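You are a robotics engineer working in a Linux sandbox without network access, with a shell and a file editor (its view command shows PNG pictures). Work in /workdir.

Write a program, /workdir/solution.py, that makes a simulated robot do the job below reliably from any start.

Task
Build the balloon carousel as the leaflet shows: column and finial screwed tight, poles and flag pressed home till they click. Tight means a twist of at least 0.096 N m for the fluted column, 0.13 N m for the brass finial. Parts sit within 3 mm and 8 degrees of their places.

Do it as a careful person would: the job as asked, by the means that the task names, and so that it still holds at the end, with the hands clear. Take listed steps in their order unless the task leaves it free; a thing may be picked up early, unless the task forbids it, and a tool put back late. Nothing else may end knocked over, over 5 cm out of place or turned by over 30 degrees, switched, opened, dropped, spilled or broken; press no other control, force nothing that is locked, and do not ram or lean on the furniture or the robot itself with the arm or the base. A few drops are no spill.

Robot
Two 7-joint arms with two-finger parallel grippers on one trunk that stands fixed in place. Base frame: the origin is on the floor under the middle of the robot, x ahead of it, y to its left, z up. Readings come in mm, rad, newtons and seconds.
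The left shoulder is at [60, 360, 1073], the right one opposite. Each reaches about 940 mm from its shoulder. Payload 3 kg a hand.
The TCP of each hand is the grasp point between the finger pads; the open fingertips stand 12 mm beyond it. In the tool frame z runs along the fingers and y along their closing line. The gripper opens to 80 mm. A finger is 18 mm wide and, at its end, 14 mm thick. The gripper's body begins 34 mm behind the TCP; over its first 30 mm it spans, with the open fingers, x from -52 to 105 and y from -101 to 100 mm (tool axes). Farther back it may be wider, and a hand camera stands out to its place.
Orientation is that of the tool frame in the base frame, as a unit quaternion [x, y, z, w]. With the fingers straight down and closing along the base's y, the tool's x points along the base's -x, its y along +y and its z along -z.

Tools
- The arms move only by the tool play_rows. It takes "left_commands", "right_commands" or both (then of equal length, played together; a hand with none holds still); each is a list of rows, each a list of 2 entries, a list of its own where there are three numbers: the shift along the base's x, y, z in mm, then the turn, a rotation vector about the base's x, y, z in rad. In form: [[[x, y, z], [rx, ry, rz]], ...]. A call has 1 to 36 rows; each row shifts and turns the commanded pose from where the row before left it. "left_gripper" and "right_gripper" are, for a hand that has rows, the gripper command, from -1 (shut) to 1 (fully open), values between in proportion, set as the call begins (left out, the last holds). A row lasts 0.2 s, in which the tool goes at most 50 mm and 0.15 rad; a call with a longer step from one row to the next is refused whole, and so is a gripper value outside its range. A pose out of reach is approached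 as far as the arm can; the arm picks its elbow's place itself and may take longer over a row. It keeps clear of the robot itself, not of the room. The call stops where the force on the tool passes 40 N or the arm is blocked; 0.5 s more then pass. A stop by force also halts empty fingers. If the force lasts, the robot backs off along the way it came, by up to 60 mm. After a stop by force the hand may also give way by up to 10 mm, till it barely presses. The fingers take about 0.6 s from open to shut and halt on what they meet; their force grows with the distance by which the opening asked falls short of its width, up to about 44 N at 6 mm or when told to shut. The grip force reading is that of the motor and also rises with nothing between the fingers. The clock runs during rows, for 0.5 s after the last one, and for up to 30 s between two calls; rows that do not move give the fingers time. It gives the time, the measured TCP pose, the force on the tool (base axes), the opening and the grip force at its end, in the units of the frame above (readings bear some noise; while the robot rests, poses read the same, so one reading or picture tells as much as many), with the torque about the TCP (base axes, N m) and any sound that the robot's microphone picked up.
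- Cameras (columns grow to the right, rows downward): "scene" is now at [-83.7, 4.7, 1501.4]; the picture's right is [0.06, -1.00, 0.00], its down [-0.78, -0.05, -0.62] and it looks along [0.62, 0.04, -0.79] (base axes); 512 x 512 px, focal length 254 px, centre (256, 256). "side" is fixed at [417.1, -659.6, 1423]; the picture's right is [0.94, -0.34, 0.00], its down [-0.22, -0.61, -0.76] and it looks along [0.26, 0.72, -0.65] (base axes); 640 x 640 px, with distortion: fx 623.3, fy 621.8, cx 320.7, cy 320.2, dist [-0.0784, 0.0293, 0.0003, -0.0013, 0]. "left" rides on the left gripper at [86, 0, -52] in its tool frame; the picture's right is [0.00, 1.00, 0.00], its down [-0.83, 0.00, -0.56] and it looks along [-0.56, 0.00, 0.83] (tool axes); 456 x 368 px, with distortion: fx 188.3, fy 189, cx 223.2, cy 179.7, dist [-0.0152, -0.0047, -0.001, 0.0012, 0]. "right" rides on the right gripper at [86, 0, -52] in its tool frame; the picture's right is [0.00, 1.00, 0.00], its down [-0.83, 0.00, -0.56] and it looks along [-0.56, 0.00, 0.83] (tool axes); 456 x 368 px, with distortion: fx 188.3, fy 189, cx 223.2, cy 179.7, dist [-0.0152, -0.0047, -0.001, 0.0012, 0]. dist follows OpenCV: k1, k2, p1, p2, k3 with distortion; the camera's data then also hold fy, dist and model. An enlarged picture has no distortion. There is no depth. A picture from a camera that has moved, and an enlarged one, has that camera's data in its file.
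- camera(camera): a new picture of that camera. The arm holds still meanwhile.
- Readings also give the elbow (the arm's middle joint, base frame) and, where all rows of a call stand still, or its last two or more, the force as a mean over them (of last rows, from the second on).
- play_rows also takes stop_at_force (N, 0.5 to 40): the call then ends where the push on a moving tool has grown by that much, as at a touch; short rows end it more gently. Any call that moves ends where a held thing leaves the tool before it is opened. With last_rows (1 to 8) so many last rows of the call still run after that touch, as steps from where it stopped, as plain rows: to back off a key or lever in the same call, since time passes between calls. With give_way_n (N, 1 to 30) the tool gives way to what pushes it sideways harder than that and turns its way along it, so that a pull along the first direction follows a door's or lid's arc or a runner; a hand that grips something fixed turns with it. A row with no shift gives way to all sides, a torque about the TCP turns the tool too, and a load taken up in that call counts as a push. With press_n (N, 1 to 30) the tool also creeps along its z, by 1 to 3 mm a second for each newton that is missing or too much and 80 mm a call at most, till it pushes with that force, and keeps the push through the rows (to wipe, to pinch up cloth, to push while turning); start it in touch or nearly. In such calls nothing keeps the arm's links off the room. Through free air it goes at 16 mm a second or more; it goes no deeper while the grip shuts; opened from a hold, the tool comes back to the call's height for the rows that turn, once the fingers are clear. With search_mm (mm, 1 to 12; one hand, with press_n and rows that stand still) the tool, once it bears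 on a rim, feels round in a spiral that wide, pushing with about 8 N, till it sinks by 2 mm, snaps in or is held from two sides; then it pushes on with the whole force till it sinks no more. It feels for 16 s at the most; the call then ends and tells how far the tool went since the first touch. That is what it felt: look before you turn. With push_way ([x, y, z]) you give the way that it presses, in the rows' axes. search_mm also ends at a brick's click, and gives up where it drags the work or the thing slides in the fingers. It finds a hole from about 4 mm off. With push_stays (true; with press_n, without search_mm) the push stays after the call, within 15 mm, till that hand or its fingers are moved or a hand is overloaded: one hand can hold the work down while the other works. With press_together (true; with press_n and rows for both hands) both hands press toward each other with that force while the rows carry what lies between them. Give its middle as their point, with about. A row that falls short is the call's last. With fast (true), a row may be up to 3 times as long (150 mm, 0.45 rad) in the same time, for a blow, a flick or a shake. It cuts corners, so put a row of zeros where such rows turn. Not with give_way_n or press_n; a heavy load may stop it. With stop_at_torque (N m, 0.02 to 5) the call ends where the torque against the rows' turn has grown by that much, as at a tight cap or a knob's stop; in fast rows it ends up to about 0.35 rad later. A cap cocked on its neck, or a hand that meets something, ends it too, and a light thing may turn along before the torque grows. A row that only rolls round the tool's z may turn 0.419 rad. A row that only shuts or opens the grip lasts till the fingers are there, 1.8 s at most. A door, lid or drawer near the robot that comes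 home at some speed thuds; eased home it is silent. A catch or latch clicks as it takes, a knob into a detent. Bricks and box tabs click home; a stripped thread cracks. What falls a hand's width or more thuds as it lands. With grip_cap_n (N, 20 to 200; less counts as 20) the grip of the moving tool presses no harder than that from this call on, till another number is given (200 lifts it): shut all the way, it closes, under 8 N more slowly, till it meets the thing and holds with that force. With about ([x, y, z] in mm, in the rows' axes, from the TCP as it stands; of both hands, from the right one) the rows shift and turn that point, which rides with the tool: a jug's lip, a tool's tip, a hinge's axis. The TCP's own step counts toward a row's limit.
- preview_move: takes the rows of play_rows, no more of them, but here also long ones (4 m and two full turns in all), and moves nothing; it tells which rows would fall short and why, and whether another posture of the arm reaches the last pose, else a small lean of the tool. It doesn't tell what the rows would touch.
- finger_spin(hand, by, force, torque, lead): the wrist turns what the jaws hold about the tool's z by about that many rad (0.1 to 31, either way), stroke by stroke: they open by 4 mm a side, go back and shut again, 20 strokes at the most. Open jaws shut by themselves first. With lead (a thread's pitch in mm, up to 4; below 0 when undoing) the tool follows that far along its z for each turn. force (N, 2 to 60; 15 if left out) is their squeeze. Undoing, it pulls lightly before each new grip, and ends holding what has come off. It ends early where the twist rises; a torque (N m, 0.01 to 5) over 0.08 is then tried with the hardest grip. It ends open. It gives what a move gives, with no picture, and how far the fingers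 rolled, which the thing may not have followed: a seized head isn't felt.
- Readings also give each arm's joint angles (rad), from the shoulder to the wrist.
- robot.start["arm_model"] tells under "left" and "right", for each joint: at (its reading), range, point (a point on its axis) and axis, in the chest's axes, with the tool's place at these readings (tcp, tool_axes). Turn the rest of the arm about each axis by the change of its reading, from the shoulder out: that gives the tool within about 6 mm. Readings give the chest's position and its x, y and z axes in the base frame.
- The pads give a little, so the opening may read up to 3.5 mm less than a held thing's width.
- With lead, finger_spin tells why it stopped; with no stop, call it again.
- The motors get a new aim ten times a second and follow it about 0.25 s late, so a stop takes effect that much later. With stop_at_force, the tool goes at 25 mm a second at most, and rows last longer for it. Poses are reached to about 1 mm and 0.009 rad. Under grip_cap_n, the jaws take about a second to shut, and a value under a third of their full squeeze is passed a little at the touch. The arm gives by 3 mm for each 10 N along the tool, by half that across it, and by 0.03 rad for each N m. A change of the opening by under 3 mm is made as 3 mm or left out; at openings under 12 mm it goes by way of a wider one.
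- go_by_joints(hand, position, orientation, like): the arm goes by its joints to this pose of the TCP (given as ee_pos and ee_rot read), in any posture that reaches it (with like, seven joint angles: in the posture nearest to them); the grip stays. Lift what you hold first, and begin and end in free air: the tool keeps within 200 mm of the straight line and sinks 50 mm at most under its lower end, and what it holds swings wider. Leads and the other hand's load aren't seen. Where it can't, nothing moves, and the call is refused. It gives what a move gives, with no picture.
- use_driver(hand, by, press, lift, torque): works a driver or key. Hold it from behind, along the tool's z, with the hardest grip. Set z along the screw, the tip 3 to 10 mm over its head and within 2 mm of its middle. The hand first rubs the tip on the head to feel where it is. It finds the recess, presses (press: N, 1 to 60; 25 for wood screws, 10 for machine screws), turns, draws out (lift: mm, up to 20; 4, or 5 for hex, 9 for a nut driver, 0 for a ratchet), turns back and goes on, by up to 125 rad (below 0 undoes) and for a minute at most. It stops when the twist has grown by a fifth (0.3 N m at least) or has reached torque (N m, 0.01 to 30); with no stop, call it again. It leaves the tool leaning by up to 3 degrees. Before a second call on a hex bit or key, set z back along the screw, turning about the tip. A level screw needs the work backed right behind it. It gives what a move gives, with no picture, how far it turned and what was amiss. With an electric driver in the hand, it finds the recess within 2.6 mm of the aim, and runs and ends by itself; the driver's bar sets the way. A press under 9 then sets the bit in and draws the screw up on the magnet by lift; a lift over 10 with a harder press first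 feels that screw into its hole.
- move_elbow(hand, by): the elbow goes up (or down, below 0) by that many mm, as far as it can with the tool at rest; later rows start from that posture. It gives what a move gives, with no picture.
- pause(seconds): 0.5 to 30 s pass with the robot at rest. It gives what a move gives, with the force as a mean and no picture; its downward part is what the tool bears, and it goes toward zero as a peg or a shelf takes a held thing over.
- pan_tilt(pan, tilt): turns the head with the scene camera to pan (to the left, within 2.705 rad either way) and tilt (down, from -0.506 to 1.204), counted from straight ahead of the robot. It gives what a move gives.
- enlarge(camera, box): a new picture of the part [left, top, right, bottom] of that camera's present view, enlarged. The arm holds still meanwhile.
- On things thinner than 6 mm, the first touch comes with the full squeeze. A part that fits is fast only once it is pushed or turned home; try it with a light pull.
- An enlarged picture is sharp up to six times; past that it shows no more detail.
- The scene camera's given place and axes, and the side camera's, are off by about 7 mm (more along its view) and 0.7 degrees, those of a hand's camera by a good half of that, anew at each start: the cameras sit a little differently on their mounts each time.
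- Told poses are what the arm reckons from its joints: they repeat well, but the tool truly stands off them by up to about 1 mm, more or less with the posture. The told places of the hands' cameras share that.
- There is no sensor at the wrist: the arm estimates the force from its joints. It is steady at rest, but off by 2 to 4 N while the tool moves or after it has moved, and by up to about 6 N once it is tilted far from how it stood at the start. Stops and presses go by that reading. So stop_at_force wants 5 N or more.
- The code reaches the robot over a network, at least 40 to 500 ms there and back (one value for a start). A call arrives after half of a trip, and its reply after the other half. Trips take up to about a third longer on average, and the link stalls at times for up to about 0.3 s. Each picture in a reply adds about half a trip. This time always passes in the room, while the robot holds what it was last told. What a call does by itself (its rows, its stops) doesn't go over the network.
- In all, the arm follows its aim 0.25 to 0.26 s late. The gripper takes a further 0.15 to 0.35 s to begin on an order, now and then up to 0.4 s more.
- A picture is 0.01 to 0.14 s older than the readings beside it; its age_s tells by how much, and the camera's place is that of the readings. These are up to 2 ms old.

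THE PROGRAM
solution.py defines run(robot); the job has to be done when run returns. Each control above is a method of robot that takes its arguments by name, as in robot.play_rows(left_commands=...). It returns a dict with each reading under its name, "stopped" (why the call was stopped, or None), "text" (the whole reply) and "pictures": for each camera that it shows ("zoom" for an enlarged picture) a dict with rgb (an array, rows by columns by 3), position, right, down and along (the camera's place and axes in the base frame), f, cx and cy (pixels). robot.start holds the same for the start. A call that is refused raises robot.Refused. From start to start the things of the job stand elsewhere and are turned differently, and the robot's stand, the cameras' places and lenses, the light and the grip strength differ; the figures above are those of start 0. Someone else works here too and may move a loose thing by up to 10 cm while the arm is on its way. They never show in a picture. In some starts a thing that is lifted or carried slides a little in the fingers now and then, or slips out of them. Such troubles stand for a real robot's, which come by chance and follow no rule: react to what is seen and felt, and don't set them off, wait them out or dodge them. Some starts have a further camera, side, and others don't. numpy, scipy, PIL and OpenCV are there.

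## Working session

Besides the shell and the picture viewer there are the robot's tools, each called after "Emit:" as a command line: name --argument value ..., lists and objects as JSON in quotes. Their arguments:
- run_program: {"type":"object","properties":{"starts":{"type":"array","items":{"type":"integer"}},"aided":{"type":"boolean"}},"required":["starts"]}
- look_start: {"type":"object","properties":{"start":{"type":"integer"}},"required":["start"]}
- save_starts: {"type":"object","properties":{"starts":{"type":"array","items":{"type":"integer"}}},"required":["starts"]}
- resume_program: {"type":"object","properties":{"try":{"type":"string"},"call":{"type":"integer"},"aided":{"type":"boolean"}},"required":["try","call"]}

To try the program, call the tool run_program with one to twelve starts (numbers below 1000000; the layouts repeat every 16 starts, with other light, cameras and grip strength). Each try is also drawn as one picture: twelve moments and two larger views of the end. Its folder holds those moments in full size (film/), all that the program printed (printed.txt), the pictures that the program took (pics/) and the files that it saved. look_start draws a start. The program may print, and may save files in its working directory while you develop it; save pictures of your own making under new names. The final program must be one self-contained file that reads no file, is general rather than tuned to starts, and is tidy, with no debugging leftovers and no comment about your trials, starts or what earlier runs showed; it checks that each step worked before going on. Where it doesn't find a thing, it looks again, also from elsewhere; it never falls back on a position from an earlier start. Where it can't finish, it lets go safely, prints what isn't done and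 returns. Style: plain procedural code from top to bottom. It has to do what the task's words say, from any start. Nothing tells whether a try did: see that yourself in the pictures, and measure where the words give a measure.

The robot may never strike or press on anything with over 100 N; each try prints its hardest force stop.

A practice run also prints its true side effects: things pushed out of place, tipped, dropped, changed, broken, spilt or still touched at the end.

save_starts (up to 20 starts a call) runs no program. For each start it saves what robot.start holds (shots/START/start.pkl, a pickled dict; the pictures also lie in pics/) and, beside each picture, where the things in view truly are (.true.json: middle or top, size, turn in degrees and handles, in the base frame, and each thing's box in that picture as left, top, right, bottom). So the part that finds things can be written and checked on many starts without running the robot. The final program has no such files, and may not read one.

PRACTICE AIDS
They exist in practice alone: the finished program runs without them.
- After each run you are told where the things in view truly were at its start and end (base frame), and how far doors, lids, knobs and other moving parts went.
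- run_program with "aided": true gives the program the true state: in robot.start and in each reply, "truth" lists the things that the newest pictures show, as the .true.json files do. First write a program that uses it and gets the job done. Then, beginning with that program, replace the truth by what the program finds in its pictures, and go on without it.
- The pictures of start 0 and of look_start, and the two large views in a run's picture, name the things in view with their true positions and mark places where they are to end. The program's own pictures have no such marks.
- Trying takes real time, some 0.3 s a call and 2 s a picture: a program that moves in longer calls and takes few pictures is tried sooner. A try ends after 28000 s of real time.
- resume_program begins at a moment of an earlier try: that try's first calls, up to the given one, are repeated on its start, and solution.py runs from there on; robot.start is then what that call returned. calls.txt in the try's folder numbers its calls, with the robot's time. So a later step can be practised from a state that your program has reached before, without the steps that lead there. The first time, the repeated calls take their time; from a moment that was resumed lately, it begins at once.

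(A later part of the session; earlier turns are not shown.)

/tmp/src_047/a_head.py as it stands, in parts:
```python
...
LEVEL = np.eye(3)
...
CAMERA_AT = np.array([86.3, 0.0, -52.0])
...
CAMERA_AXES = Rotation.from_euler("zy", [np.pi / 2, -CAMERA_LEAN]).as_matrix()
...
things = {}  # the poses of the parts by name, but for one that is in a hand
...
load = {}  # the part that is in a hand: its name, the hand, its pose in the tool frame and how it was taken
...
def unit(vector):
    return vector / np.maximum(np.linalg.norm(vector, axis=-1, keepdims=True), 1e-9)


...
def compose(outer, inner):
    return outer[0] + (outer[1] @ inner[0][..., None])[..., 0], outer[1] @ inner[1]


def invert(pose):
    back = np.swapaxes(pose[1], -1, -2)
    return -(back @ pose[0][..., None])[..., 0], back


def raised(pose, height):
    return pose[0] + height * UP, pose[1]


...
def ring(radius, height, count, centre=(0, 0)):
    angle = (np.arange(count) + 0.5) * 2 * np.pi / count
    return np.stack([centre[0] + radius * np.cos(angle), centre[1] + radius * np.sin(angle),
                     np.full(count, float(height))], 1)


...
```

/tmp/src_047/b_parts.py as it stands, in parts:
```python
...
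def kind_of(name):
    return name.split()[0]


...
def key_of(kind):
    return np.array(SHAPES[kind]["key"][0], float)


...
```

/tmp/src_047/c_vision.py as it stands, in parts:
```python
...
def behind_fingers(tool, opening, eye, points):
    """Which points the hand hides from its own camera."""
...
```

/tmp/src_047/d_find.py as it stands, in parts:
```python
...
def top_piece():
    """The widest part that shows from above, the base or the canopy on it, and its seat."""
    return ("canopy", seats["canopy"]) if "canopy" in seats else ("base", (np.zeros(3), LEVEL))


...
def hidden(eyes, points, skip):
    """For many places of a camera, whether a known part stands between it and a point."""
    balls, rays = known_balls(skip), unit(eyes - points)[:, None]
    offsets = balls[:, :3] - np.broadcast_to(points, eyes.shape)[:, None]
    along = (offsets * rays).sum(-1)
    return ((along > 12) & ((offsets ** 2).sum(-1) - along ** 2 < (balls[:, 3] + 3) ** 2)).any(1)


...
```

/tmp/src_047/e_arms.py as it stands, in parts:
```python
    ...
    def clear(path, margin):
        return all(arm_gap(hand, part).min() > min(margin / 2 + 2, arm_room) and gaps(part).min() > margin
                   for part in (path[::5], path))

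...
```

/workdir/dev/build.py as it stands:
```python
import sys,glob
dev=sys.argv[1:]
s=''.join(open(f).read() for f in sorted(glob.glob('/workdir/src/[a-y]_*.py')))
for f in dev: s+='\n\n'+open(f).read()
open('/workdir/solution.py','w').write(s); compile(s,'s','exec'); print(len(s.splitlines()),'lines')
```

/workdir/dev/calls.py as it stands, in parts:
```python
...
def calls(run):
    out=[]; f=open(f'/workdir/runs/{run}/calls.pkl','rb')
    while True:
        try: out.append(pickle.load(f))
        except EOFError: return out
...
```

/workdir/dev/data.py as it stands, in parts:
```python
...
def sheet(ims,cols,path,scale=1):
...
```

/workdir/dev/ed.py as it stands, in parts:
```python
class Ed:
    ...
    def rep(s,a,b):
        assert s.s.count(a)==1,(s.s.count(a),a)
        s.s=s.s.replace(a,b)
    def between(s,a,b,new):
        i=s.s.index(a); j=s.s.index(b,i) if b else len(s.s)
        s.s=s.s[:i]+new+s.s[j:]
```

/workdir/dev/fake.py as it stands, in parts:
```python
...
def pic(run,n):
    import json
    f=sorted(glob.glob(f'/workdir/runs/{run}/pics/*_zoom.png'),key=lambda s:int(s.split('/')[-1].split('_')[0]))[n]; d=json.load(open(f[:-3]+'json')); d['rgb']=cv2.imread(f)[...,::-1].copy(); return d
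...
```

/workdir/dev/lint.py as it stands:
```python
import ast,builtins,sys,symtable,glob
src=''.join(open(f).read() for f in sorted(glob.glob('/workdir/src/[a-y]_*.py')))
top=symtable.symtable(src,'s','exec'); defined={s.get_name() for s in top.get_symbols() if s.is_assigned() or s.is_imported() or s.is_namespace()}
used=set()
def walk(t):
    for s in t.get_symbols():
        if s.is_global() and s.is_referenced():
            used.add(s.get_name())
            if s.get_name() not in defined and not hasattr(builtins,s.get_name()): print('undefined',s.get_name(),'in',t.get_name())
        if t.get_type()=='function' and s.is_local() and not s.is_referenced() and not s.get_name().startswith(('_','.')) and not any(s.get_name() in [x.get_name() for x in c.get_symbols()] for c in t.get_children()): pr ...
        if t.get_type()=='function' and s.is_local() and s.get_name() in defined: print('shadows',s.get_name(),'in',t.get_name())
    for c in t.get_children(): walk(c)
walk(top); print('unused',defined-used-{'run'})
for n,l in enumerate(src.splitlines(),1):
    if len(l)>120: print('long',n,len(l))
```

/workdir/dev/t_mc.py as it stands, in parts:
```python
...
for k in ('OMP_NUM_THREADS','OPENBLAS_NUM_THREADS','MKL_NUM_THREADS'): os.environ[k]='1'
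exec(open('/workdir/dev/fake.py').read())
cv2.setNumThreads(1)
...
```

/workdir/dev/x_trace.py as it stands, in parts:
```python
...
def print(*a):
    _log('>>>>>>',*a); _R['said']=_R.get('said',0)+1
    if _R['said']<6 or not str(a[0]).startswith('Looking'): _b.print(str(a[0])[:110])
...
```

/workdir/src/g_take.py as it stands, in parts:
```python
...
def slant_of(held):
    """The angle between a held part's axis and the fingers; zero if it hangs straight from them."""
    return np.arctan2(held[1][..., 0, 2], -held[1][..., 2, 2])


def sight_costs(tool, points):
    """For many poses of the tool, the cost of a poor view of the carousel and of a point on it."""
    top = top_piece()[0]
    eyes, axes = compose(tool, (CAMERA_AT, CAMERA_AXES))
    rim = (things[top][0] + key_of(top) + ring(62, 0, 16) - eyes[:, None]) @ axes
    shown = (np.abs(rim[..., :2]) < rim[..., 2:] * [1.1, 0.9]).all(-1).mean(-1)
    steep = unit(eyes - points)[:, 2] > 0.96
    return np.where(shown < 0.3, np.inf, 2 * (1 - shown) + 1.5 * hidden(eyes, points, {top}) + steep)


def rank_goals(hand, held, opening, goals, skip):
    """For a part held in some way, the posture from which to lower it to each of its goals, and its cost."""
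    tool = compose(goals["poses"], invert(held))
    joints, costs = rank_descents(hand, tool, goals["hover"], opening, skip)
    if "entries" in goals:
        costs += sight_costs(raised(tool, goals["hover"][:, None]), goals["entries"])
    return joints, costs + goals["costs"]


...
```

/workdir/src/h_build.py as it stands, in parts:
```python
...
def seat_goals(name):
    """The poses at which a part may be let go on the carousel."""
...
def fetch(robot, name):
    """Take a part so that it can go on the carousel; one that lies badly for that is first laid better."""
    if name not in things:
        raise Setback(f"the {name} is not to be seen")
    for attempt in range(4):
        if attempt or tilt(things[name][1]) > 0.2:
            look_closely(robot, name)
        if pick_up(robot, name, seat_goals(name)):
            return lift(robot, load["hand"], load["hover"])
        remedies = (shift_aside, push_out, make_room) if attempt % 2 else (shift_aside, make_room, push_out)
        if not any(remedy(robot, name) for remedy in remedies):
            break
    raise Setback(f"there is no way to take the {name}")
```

```bash
cd /workdir && cut -c1-200 runs/049_start89/trace.txt | grep -v "^      [a-z]\|search .16\|base_turn" | head -150
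```

```text
   180  120   locate [2] column  -> 4.39 <[860.4 158.2 732.6] h13 t90.7>
   180  120  look_closely column  -> None 
   180  120  pick_up column {..}  -> False {}
   180  120   pick_up column {..} [-0.8 -0.4  0.   0.4  0.8]  -> False {}
   180  120  shift_aside column  -> False 
   201  128   lower left 44.85  -> -0.35 z [874.5 110.7 761.6] F [-1.0, -0.9, -2.1] op 0.0 clicked False
   207  131  push_out column  -> True 
   212  135   locate [2] column  -> 7.06 <[855.  146.5 731.5] h13 t90.5>
   212  135  look_closely column  -> None 
   212  135  pick_up column {..}  -> False {}
   212  135   pick_up column {..} [-0.8 -0.4  0.   0.4  0.8]  -> False {}
   212  135  shift_aside column  -> False 
   234  142   lower left 44.85  -> -0.55 z [869.8  96.7 760.3] F [1.1, -1.1, -2.4] op 0.0 clicked False
   240  145  push_out column  -> True 
   244  149   locate [2] column  -> 3.76 <[843.9 141.2 730.8] h15 t89.7>
   244  149  look_closely column  -> None 
   244  149  pick_up column {..}  -> False {}
   244  149   pick_up column {..} [-0.8 -0.4  0.   0.4  0.8]  -> False {}
   244  149  shift_aside column  -> False 
   268  156   lower left 42.58  -> 0.78 z [859.   94.3 760.9] F [-1.1, -1.3, -0.7] op 0.0 clicked False
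   274  159  push_out column  -> True 
   279  163    search [2] column arr(9261, 3)  -> (<[839.3 129.9 765.1] h-161 t108.5>,0.33) 
   279  163   locate [2] column  -> ! <[833.5 133.4 730.8] h15 t89.7>
   279  163  look_closely column  -> ! 
   279  163 fit_part column  -> ! 
>>>>>> Looking again: the column is not where it was.
   285  166 back_off   -> None 
   316  197  find_base [16]  -> None 
   316  197 take_stock 1  -> None 
   352  204   locate [2] column  -> 6.73 <[861.5 138.5 732.4] h-166 t90.4>
   352  204  look_closely column  -> None 
   352  204  pick_up column {..}  -> False {}
   352  204   pick_up column {..} [-0.8 -0.4  0.   0.4  0.8]  -> False {}
   352  204  shift_aside column  -> False 
   375  212   lower left 44.03  -> -0.07 z [875.1  88.7 761.5] F [-0.1, -0.4, -0.3] op 0.0 clicked False
   381  215  push_out column  -> True 
   385  219   locate [2] column  -> 3.74 <[852.3 136.2 731.3] h-167 t89.8>
   385  219  look_closely column  -> None 
   385  219  pick_up column {..}  -> False {}
   385  219   pick_up column {..} [-0.8 -0.4  0.   0.4  0.8]  -> False {}
   385  219  shift_aside column  -> False 
   407  225   lower left 43.93  -> -0.27 z [866.5  87.7 760.6] F [-1.4, -1.4, -0.2] op 0.0 clicked False
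   413  228  push_out column  -> True 
   418  232   locate [2] column  -> 2.30 <[840.3 131.5 731.2] h-167 t89.5>
   418  232  look_closely column  -> None 
   418  232  pick_up column {..}  -> False {}
   418  232   pick_up column {..} [-0.8 -0.4  0.   0.4  0.8]  -> False {}
   418  232  shift_aside column  -> False 
   441  236   lower left 45.15  -> 0.35 z [855.9  81.1 760.9] F [-1.3, -2.3, -1.6] op 0.0 clicked False
   447  239  push_out column  -> True 
   451  243   locate [2] column  -> 3.76 <[824.4 132.4 733.4] h-167 t90.2>
   451  243  look_closely column  -> None 
   451  243  pick_up column {..}  -> False {}
   451  243   pick_up column {..} [-0.8 -0.4  0.   0.4  0.8]  -> False {}
   451  243  shift_aside column  -> False 
   487  253   lower left 49.56  -> 2.16 z [848.8 159.8 734. ] F [-2.9, -1.1, 2.4] op 0.0 clicked False
   497  261  push_out column  -> True 
   497  261 fit_part column  -> ! 
>>>>>> Looking again: there is no way to take the column.
   501  264 back_off   -> None 
   530  294  find_base [16]  -> None 
   530  294 take_stock 2  -> None 
   568  299   locate [2] column  -> 2.58 <[816.5 103.1 731.9] h-158 t89.9>
   568  299  look_closely column  -> None 
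   568  299  pick_up column {..}  -> False {}
   573  302    locate [1] column  -> 2.86 <[816.7 104.6 733.3] h-168 t91.4>
   581  305    lower left 50.54  -> 4.14 z [825.1  81.7 733.3] F [-2.1, 0.7, -0.7] op 36.3 clicked False
   583  307   pick_up column {..} [-0.8 -0.4  0.   0.4  0.8]  -> True left w 22.7 slant -103 <[24.3 -0.  -3.9] h-33 t77.1>
   590  311    carry {..}  -> 20 
   594  312    lower left 36.28 6  -> 0.28 z [754.  156.  734.1] F [0.3, -0.9, 0.7] op 22.7 clicked False
   597  314   lay_down {..}  -> None 
   597  314  shift_aside column  -> True 
   604  318   locate [2] column  -> 2.35 <[776.9 152.6 731.9] h77 t90.5>
   604  318  look_closely column  -> None 
   608  321   locate [1] column  -> 3.74 <[775.  153.5 731. ] h88 t88.9>
   618  327   lower left 49.94  -> 4.44 z [691.1 166.8 733.6] F [-0.3, -0.6, 0.0] op 36.8 clicked False
   621  329  pick_up column {..}  -> True left w 22.7 slant 78 <[-82.5  -0.2  19.8] h34 t102.2>
   628  333   carry {..}  -> 8 
   628  334    fit_load {..} False  -> (<[690.1  28.7 788.4] h-105 t0.7>,0.82) 
   628  334    fit_load {..} True  -> (<[690.1  28.7 788.4] h-105 t0.7>,0.82) 
   628  334   look_at_load   -> None <[-83.1  -0.7  20.8] h36 t101.6><[689.4  28.2 788.5] h-105 t0.5>
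   628  335     fit [1] base <[689.6  29.2 719. ] h134 t0.0> [1] [6] riders=[0] -> (<[689.6  29.2 719. ] h134 t0.0>,0.00) 
   628  335     fit [1] base <[689.6  29.2 719. ] h148 t0.0> [1] [6] riders=[0] -> (<[689.6  29.2 719. ] h148 t0.0>,0.00) 
   628  335     fit [1] base <[689.6  29.2 719. ] h134 t0.0> [1] [6] riders=[0] -> (<[689.6  29.2 719. ] h134 t0.0>,0.00) 
   628  335     fit [1] base <[689.6  29.2 719. ] h148 t0.0> [1] [6] riders=[0] -> (<[689.6  29.2 719. ] h148 t0.0>,0.00) 
   628  335    look_at_base left  -> False <[689.6  29.2 718.6] h134 t0.0>
   628  335   look_at_seat [ 0.  0. 42.]  -> ! 
   628  335  put_on column  -> ! 
   628  335 fit_part column  -> ! 
>>>>>> Looking again: the base is not where it was.
   634  338 back_off   -> None 
   644  352  find_base [8]  -> None 
   644  352 take_stock 3  -> None 
   654  356   carry {..}  -> 8 
   654  357    fit_load {..} False  -> (<[689.4  22.8 786.9] h-105 t2.7>,0.73) 
   654  357    fit_load {..} True  -> (<[689.4  22.8 786.9] h-105 t2.7>,0.73) 
   654  357   look_at_load   -> None <[-85.8  -0.4  26.7] h30 t104.4><[688.9  22.1 786.3] h-105 t2.7>
   654  358     fit [1] base <[689.2  27.5 719. ] h135 t0.0> [1] [6] riders=[0] -> (<[689.2  27.5 719. ] h135 t0.0>,0.00) 
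   654  358     fit [1] base <[689.2  27.5 719. ] h122 t0.0> [1] [6] riders=[0] -> (<[689.2  27.5 719. ] h122 t0.0>,0.00) 
   654  358     fit [1] base <[689.2  27.5 719. ] h135 t0.0> [1] [6] riders=[0] -> (<[689.2  27.5 719. ] h135 t0.0>,0.00) 
   654  358     fit [1] base <[689.2  27.5 719. ] h122 t0.0> [1] [6] riders=[0] -> (<[689.2  27.5 719. ] h122 t0.0>,0.00) 
   654  358    look_at_base left  -> False <[689.2  27.5 720.2] h135 t0.0>
   654  358   look_at_seat [ 0.  0. 42.]  -> ! 
   654  358  put_on column  -> ! 
   654  358 fit_part column  -> ! 
>>>>>> Looking again: the base is not where it was.
   665  364    carry {..}  -> 0 
   669  366    lower left 30.36 6  -> 1.06 z [686.9 168.6 737.3] F [-2.9, -1.3, 2.4] op 22.7 clicked False
   672  368   lay_down {..} {..}  -> None 
   672  368  put_back   -> None 
   672  368 back_off   -> None 
   700  398  find_base [16]  -> None 
   700  398 take_stock 4  -> None 
   735  403   locate [2] column  -> 2.24 <[778.6 154.4 731.4] h81 t90.3>
   735  403  look_closely column  -> None 
   740  406   locate [1] column  -> 3.30 <[777.  154.8 731.3] h79 t89.0>
   750  412   lower left 50.72  -> 4.32 z [693.4 168.4 733.5] F [-0.5, -0.8, 0.2] op 36.3 clicked False
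   752  414  pick_up column {..}  -> True left w 22.7 slant 77 <[-82.2  -0.4  20. ] h102 t102.6>
   760  418   carry {..}  -> 10 
   760  419    fit_load {..} False  -> (<[690.3  30.3 788.1] h-76 t0.7>,0.83) 
   760  419    fit_load {..} True  -> (<[690.3  30.3 788.1] h-76 t0.7>,0.83) 
   760  419   look_at_load   -> None <[-82.6  -0.3  21.2] h101 t101.9><[689.5  29.6 787.4] h-76 t0.8>
   760  420     fit [1] base <[689.7  28.8 719. ] h134 t0.0> [1] [6] riders=[0] -> (<[689.7  28.8 719. ] h134 t0.0>,0.00) 
   760  420     fit [1] base <[689.7  28.8 719. ] h125 t0.0> [1] [6] riders=[0] -> (<[689.7  28.8 719. ] h125 t0.0>,0.00) 
   760  420     fit [1] base <[689.7  28.8 719. ] h134 t0.0> [1] [6] riders=[0] -> (<[689.7  28.8 719. ] h134 t0.0>,0.00) 
   760  420     fit [1] base <[689.7  28.8 719. ] h125 t0.0> [1] [6] riders=[0] -> (<[689.7  28.8 719. ] h125 t0.0>,0.00) 
   760  420    look_at_base left  -> False <[689.7  28.8 718.1] h134 t0.0>
   760  420   look_at_seat [ 0.  0. 42.]  -> ! 
   760  420  put_on column  -> ! 
   760  420 fit_part column  -> ! 
>>>>>> Looking again: the base is not where it was.
   766  423 back_off   -> None 
   779  438  find_base [8]  -> None 
   779  438 take_stock 5  -> None 
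   790  443   carry {..}  -> 2 
   790  444    fit_load {..} False  -> (<[690.7  25.5 788.5] h165 t2.2>,0.75) 
   790  444    fit_load {..} True  -> (<[690.7  25.5 788.5] h165 t2.2>,0.75) 
   790  444   look_at_load   -> None <[-83.6  -0.1  25.4] h104 t104.5><[690.6  24.4 788. ] h164 t2.3>
   790  445     fit [1] base <[689.3  28.  719. ] h135 t0.0> [1] [6] riders=[0] -> (<[689.3  28.  719. ] h135 t0.0>,0.00) 
   790  445     fit [1] base <[689.3  28.  719. ] h131 t0.0> [1] [6] riders=[0] -> (<[689.3  28.  719. ] h131 t0.0>,0.00) 
   790  445     fit [1] base <[689.3  28.  719. ] h135 t0.0> [1] [6] riders=[0] -> (<[689.3  28.  719. ] h135 t0.0>,0.00) 
   790  445     fit [1] base <[689.3  28.  719. ] h131 t0.0> [1] [6] riders=[0] -> (<[689.3  28.  719. ] h131 t0.0>,0.00) 
   790  445    look_at_base left  -> False <[689.3  28.  720.1] h135 t0.0>
   790  445   look_at_seat [ 0.  0. 42.]  -> ! 
   790  445  put_on column  -> ! 
   790  445 fit_part column  -> ! 
>>>>>> Looking again: the base is not where it was.
   802  451    carry {..}  -> 0 
   805  452    lower left 30.51 6  -> 0.41 z [691.2 168.9 735.9] F [0.1, 1.2, -1.1] op 22.7 clicked False
   808  454   lay_down {..} {..}  -> None 
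```

```bash
cd /workdir && cut -c1-200 runs/049_start89/trace.txt | grep -v "^      [a-z]\|search .16\|base_turn" | sed -n 150,200p; python3 dev/calls.py 049_start89 154 160 | cut -c1-200;python3 dev/calls.py 049_start89 330 336 | cut -c1-200; python3 - <<'EOF'
exec(open('/workdir/dev/fake.py').read())
from calls import calls
C=[c['n'] for c in calls('049_start89') if c['name']=='enlarge']
import glob
fs=sorted(glob.glob('/workdir/runs/049_start89/pics/*_zoom.png'),key=lambda s:int(s.split('/')[-1].split('_')[0])); print(len(fs),len(C))
off=len(fs)-len(C)
sheet([pic('049_start89',off+C.index(n))['rgb'] for n in (161,163,334,335,419,420)],3,'/tmp/v.png')
EOF
```

```text
   808  454   lay_down {..} {..}  -> None 
   808  454  put_back   -> None 
   808  454 back_off   -> None 
   836  484  find_base [16]  -> None 
   836  484 take_stock 6  -> None 
   863  489   locate [2] column  -> 2.79 <[778.9 154.3 730.7] h80 t90.1>
   863  489  look_closely column  -> None 
   867  492   locate [1] column  -> 3.30 <[777.3 154.4 731.4] h79 t89.2>
   877  498   lower left 49.81  -> 4.11 z [692.9 169.1 731.9] F [-0.1, -1.5, 0.2] op 37.0 clicked False
   879  500  pick_up column {..}  -> True left w 22.5 slant 89 <[-85.7  -0.1   1.1] h91 t90.6>
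   887  504   carry {..}  -> 0 
   887  505    fit_load {..} False  -> (<[691.1  28.  788.8] h135 t0.4>,0.83) 
   887  505    fit_load {..} True  -> (<[691.1  28.  788.8] h135 t0.4>,0.83) 
   887  505   look_at_load   -> None <[-86.1  -0.3   2.6] h91 t90.4><[690.4  27.4 788.3] h135 t0.2>
   887  506     fit [1] base <[689.6  28.5 719. ] h134 t0.0> [1] [6] riders=[0] -> (<[689.6  28.5 719. ] h134 t0.0>,0.00) 
   887  506     fit [1] base <[689.6  28.5 719. ] h124 t0.0> [1] [6] riders=[0] -> (<[689.6  28.5 719. ] h124 t0.0>,0.00) 
   887  506     fit [1] base <[689.6  28.5 719. ] h134 t0.0> [1] [6] riders=[0] -> (<[689.6  28.5 719. ] h134 t0.0>,0.00) 
   887  506     fit [1] base <[689.6  28.5 719. ] h124 t0.0> [1] [6] riders=[0] -> (<[689.6  28.5 719. ] h124 t0.0>,0.00) 
   887  506    look_at_base left  -> False <[689.6  28.5 718.7] h134 t0.0>
   887  506   look_at_seat [ 0.  0. 42.]  -> ! 
   887  506  put_on column  -> ! 
   887  506 fit_part column  -> ! 
>>>>>> Looking again: the base is not where it was.
   892  509 back_off   -> None 
   903  523  find_base [8]  -> None 
   903  523 take_stock 7  -> None 
   913  527   carry {..}  -> 1 
   913  528    fit_load {..} False  -> (<[689.7  28.6 791. ] h150 t0.2>,0.79) 
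   913  528    fit_load {..} True  -> (<[689.7  28.6 791. ] h150 t0.2>,0.79) 
   913  528   look_at_load   -> None <[-86.1  -0.3   2.5] h91 t90.5><[688.9  28.  790.4] h150 t0.1>
   913  529     fit [1] base <[689.8  28.4 719. ] h135 t0.0> [1] [6] riders=[0] -> (<[689.5  28.4 719.1] h134 t0.0>,0.86) 
   913  529    look_at_base left  -> True <[689.5  28.4 719.1] h134 t0.0>
   913  529   look_at_seat [ 0.  0. 42.]  -> [689.5   28.37 761.07] 
   921  535   lower left 17.52 6  -> 5.52 z [688.1  30.1 851.2] F [2.9, -2.1, -1.3] op 22.5 clicked False
   921  536    fit_load {..} False  -> (<[689.1  28.2 765.5] h149 t0.4>,0.82) 
   921  536    fit_load {..} True  -> (<[689.1  28.2 765.5] h149 t0.4>,0.82) 
   921  536   look_at_load   -> None <[-86.3  -0.    2.9] h91 t90.7><[688.6  27.6 764.9] h150 t0.4>
   925  538  put_on column  -> None 
   925  539     fit [1] base <[689.5  27.7 719. ] h134 t0.0> [1] [6] riders=[0] -> (<[689.5  27.6 719.3] h134 t0.0>,0.93) 
   925  539    look_at_base left  -> True <[689.5  27.6 719.3] h134 t0.0>
   925  540    fit [1] column <[689.4  27.6 764.1] h150 t0.0> [1] [6] pivot=0 -> (<[689.4  27.7 765.2] h150 t0.3>,0.74) 
   925  540   gauge left column  -> True 
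   925  540  inspect left column  -> None <[ 0.  0. 46.] h16 t0.0>
   933  546     fit [1] base <[689.1  29.4 719. ] h134 t0.0> [1] [6] riders=[0] -> (<[689.   29.4 719.3] h134 t0.0>,0.90) 
   933  546    look_at_base left  -> True <[689.   29.4 719.3] h134 t0.0>
   933  547    fit [1] column <[689.   29.3 764.8] h150 t0.0> [1] [6] pivot=0 -> (<[688.9  29.4 766.2] h150 t0.5>,0.80) 
   933  547   gauge left column  -> True 
   933  548    fit [1] column <[687.6  29.1 766.2] h150 t0.0> [1] [6] reaches=(1.50,1,0.60,0.40) -> (<[687.3  29.1 766.3] h150 t0.0>,0.73) 
   933  548   look_at_tip left column  -> [689.03  29.41 905.17] 
   943  553   lower left 59.70  -> 0.60 z [688.3  29.5 871.7] F [-0.5, 0.2, 1.2] op 36.5 clicked False
   946  557  come_down_on column swing=-2.40 -> left 
154 play_ l 1x [-0.4  0.2 -0.3] [0. 0. 0.] {} -> [858.6, 94.5, 804.9] F [0.2, -0.8, -0.8] Tz -0.08 op 0.0 
155 play_ l 1x [ 0.4 -0.4 -0.9] [0. 0. 0.] {} -> [858.7, 93.5, 802.7] F [-0.4, -1.0, -1.9] Tz -0.02 op 0.0 
156 play_ l 19x [  0.    0.  -42.6] [0. 0. 0.] {'stop_at_force': 7} -> [859.0, 94.3, 760.9] F [-1.1, -1.3, -0.7] Tz 0.09 op 0.0 
157 play_ l 13x [-20.8 -15.6   0. ] [0. 0. 0.] {'press_n': 6} -> [842.3, 78.0, 756.7] F [-0.1, 2.6, 6.9] Tz 0.01 op 0.0 
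158 play_ l 1x [0. 0. 5.] [0. 0. 0.] {} -> [841.1, 77.4, 756.0] F [0.5, 1.1, -0.7] Tz -0.11 op 0.0 
159 play_ l 5x [ 0.   0.  43.9] [0. 0. 0.] {} -> [840.5, 76.8, 800.2] F [0.5, -0.5, -1.0] Tz 0.0 op 0.0 
160 go_by l  {} -> [820.3, 96.2, 839.1] F [-1.4, -0.4, -1.7] Tz 0.07 op 0.0 
330 play_ l 5x [ 0.   0.  45.4] [0. 0. 0.] {} -> [690.7, 167.5, 779.4] F [-0.2, -0.8, -1.5] Tz -0.11 op 22.7 
331 play_ l 1x [-0.5  0.8 19.7] [0. 0. 0.] {} -> [690.4, 168.1, 799.4] F [-0.9, -1.9, -1.7] Tz 0.03 op 22.7 
332 go_by l  {} -> [690.0, 30.9, 983.4] F [3.0, -1.3, -1.2] Tz -0.11 op 22.7 
333 play_ l 4x [-2.000e-01  1.000e-01 -1.099e+02] [-0. -0.  0.] {} -> [689.2, 31.3, 874.1] F [2.0, -1.2, -1.9] Tz 0.06 op 22.7 
334 enlarge left look_at_load
335 enlarge left look_at_base
336 pause r  {'seconds': 1} -> [340.5, -379.6, 1160.0] F [-0.8, 1.2, 0.2] Tz -0.06 op 80.0 
137 136
```

View /tmp/v.png

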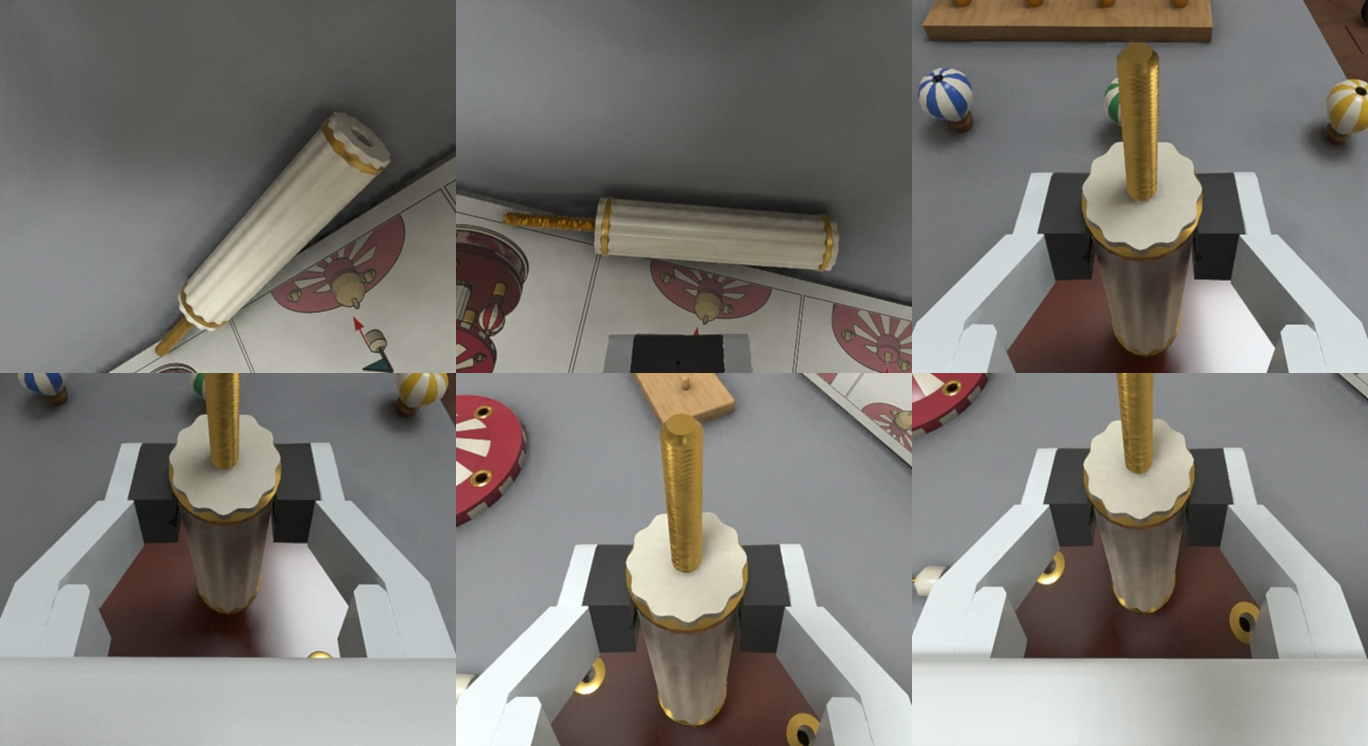

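```bash
cd /workdir && python3 - <<'EOF'
import sys
sys.path.insert(0,'/workdir/dev')
from ed import Ed
with Ed('src/g_take.py') as e:
    e.between('def sight_costs(tool, points):','def rank_goals(','''def sight_costs(tool, width, points):
    """For many poses of the tool, the cost of a poor view of the carousel and of a point on it."""
    top = top_piece()[0]
    eyes = compose(tool, (CAMERA_AT, CAMERA_AXES))[0]
    rim = (things[top][0] + key_of(top) + ring(62, 0, 16) - tool[0][:, None]) @ tool[1]
    seen = (rim - CAMERA_AT) @ CAMERA_AXES
    shown = (np.abs(seen[..., :2]) < seen[..., 2:] * [1.1, 0.9]).all(-1)
    free = shown & ~behind_fingers((np.zeros(3), LEVEL), width, CAMERA_AT, rim)
    steep = unit(eyes - points)[:, 2] > 0.96
    return np.where(free.mean(-1) < 0.3, np.inf, 2 * (1 - shown.mean(-1)) + 1.5 * hidden(eyes, points, {top}) + steep)


''')
    e.rep('''costs += sight_costs(raised(tool, goals["hover"][:, None]), goals["entries"])''','''costs += sight_costs(raised(tool, goals["hover"][:, None]), opening - 13, goals["entries"])''')
with Ed('src/h_build.py') as e:
    e.rep("    for attempt in range(4):\n        if attempt or tilt","    for attempt in range(6):\n        if attempt or tilt")
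EOF
awk 'length>120' src/*.py; cat > /tmp/r5.py <<'EOF'
import sys
exec(open('/workdir/dev/fake.py').read())
import collections
def shares(tool,width):
    top = top_piece()[0]
    rim = (things[top][0] + key_of(top) + ring(62, 0, 16) - tool[0][:, None]) @ tool[1]
    seen = (rim - CAMERA_AT) @ CAMERA_AXES
    shown = (np.abs(seen[..., :2]) < seen[..., 2:] * [1.1, 0.9]).all(-1)
    free = shown & ~behind_fingers((np.zeros(3), LEVEL), width, CAMERA_AT, rim)
    return shown.mean(-1),free.mean(-1)
D=collections.defaultdict(list)
for f in sorted(glob.glob('/workdir/runs/04[69]*/ck_*_put*.pkl')):
    run=f.split('/')[-2]; n=int(f.split('ck_')[1][:4])
    n,name,st,ar,th,se,lo=pickle.load(open(f,'rb'))
    for a,b in ((state,st),(arms,ar),(things,th),(seats,se),(load,lo)): a.clear(); a.update(b)
    g=seat_goals(load['name']); tool=raised(compose(g['poses'],invert(load['pose'])),g['hover'][:,None])
    s,fr=shares(tool,load['opening']-13)
    D[kind_of(load['name']),int(round(np.degrees(slant_of(load['pose']))/11.5))].append(((s>=.3).mean(),(fr>=.3).mean(),fr.min(),np.median(fr),fr.max()))
for k in sorted(D): print(k,len(D[k]),np.mean(D[k],0).round(2))
EOF
python3 /tmp/r5.py
```

```text
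('balloon', -4) 1 [0.92 0.92 0.25 0.5  0.81]
('balloon', -3) 3 [1.   1.   0.38 0.64 1.  ]
('balloon', -2) 2 [1.   1.   0.5  0.84 1.  ]
('balloon', 0) 34 [1. 1. 1. 1. 1.]
('balloon', 3) 4 [1.   1.   0.59 0.88 1.  ]
('canopy', 0) 11 [1. 1. 1. 1. 1.]
('column', 0) 12 [1. 1. 1. 1. 1.]
('column', 7) 4 [1.   0.   0.12 0.12 0.12]
('column', 8) 2 [1.   0.   0.12 0.12 0.12]
('finial', -2) 1 [1. 1. 1. 1. 1.]
('finial', -1) 1 [1. 1. 1. 1. 1.]
('finial', 0) 8 [1.   1.   0.9  0.94 0.95]
('finial', 3) 1 [1.   1.   0.75 0.75 0.81]
('flag', -6) 1 [1.   1.   0.56 0.56 0.62]
('flag', -5) 7 [1.   1.   0.65 0.68 0.69]
('flag', -4) 1 [1.   1.   0.75 0.75 0.75]
('flag', 7) 2 [1.   0.   0.12 0.16 0.19]
('pole', 0) 42 [1. 1. 1. 1. 1.]
('pole', 1) 2 [1.   1.   0.75 1.   1.  ]
```

```bash
cd /workdir && python3 - <<'EOF'
import sys
sys.path.insert(0,'/workdir/dev')
from ed import Ed
with Ed('src/g_take.py') as e:
    e.rep('''    free = shown & ~behind_fingers((np.zeros(3), LEVEL), width, CAMERA_AT, rim)
    steep = unit(eyes - points)[:, 2] > 0.96
    return np.where(free.mean(-1) < 0.3, np.inf, 2 * (1 - shown.mean(-1)) + 1.5 * hidden(eyes, points, {top}) + steep)
''','''    if top == "base":  # unlike the canopy, it has few lines to go by besides its rim
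        shown &= ~behind_fingers((np.zeros(3), LEVEL), width, CAMERA_AT, rim)
    shown, steep = shown.mean(-1), unit(eyes - points)[:, 2] > 0.96
    return np.where(shown < 0.3, np.inf, 2 * (1 - shown) + 1.5 * hidden(eyes, points, {top}) + steep)
''')
EOF
awk 'length>120' src/*.py; (time python3 dev/t_roll.py - $(seq 0 6 120) $(seq 1 6 120) > /tmp/roll2.txt) 2>&1; grep -c . /tmp/roll2.txt; grep FAIL /tmp/roll2.txt | cut -c1-260; grep -c "shift_aside True" /tmp/roll2.txt; awk '$2<=120 && $2%6<2' /tmp/roll1.txt | grep -c "shift_aside True"
```

```text
real	4m8.087s
user	7m34.377s
sys	0m8.177s
41
24
20
```

```bash
cd /workdir && rm -rf /tmp/src_050; cp -r src /tmp/src_050; python3 dev/build.py dev/x_trace.py; python3 dev/lint.py
```

```text
2389 lines
shadows kind in length_of
shadows kind in radius_of
shadows kind in key_of
shadows kind in radius_at
shadows _ in radius_at
shadows kind in lowest
shadows _ in lowest
shadows kind in make_balls
shadows r in make_balls
shadows z in make_balls
shadows x in make_balls
shadows kind in balls_at
unused local image in gradients
unused local grain in gradients
shadows kind in outline
shadows x in outline
shadows y in outline
shadows z in outline
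shadows r in outline
shadows x in add_circle
shadows y in add_circle
shadows z in add_circle
shadows r in add_circle
shadows kind in behind_solid
shadows kind in visible
shadows kind in seen_edges
shadows kind in match_edges
unused local spots in match_edges
shadows at in match_edges
shadows kind in slide
shadows _ in slide
shadows kind in spin
shadows kind in fit
unused local bodies in fit
unused local key in fit
shadows _ in mark_sight
shadows _ in map_room
shadows x in inside_others
shadows y in inside_others
shadows z in inside_others
shadows kind in drop_of
shadows kind in attitudes
shadows kind in guesses
shadows _ in guesses
unused local place in views_of
shadows kind in settle_pose
shadows _ in settle_pose
shadows _ in base_turn
unused local skip in known_balls
shadows _ in solve_joints
shadows _ in route
unused local middle in survey
unused local middle in scan
unused local around in settle_in
shadows kind in grasps
shadows _ in steer
shadows kind in locate
shadows _ in pick_up
shadows kind in fit_load
shadows _ in genexpr
shadows kind in spare_goals
shadows kind in push_ways
shadows _ in push_ways
unused local moves in push_ways
unused local others in push_ways
shadows _ in plan_pushes
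unused local joints in rank_pushes
shadows kind in out_of_reach
shadows kind in seat_goals
shadows _ in seat_goals
shadows kind in look_at_tip
shadows at in genexpr
shadows kind in gauge
shadows kind in put_on
shadows _ in put_on
unused local name in make_room
unused local centres in make_room
shadows _ in come_down_on
shadows _ in run_down
shadows _ in tighten
shadows _ in press_home
shadows kind in fit_part
unused {'_', 'make_balls'}
```

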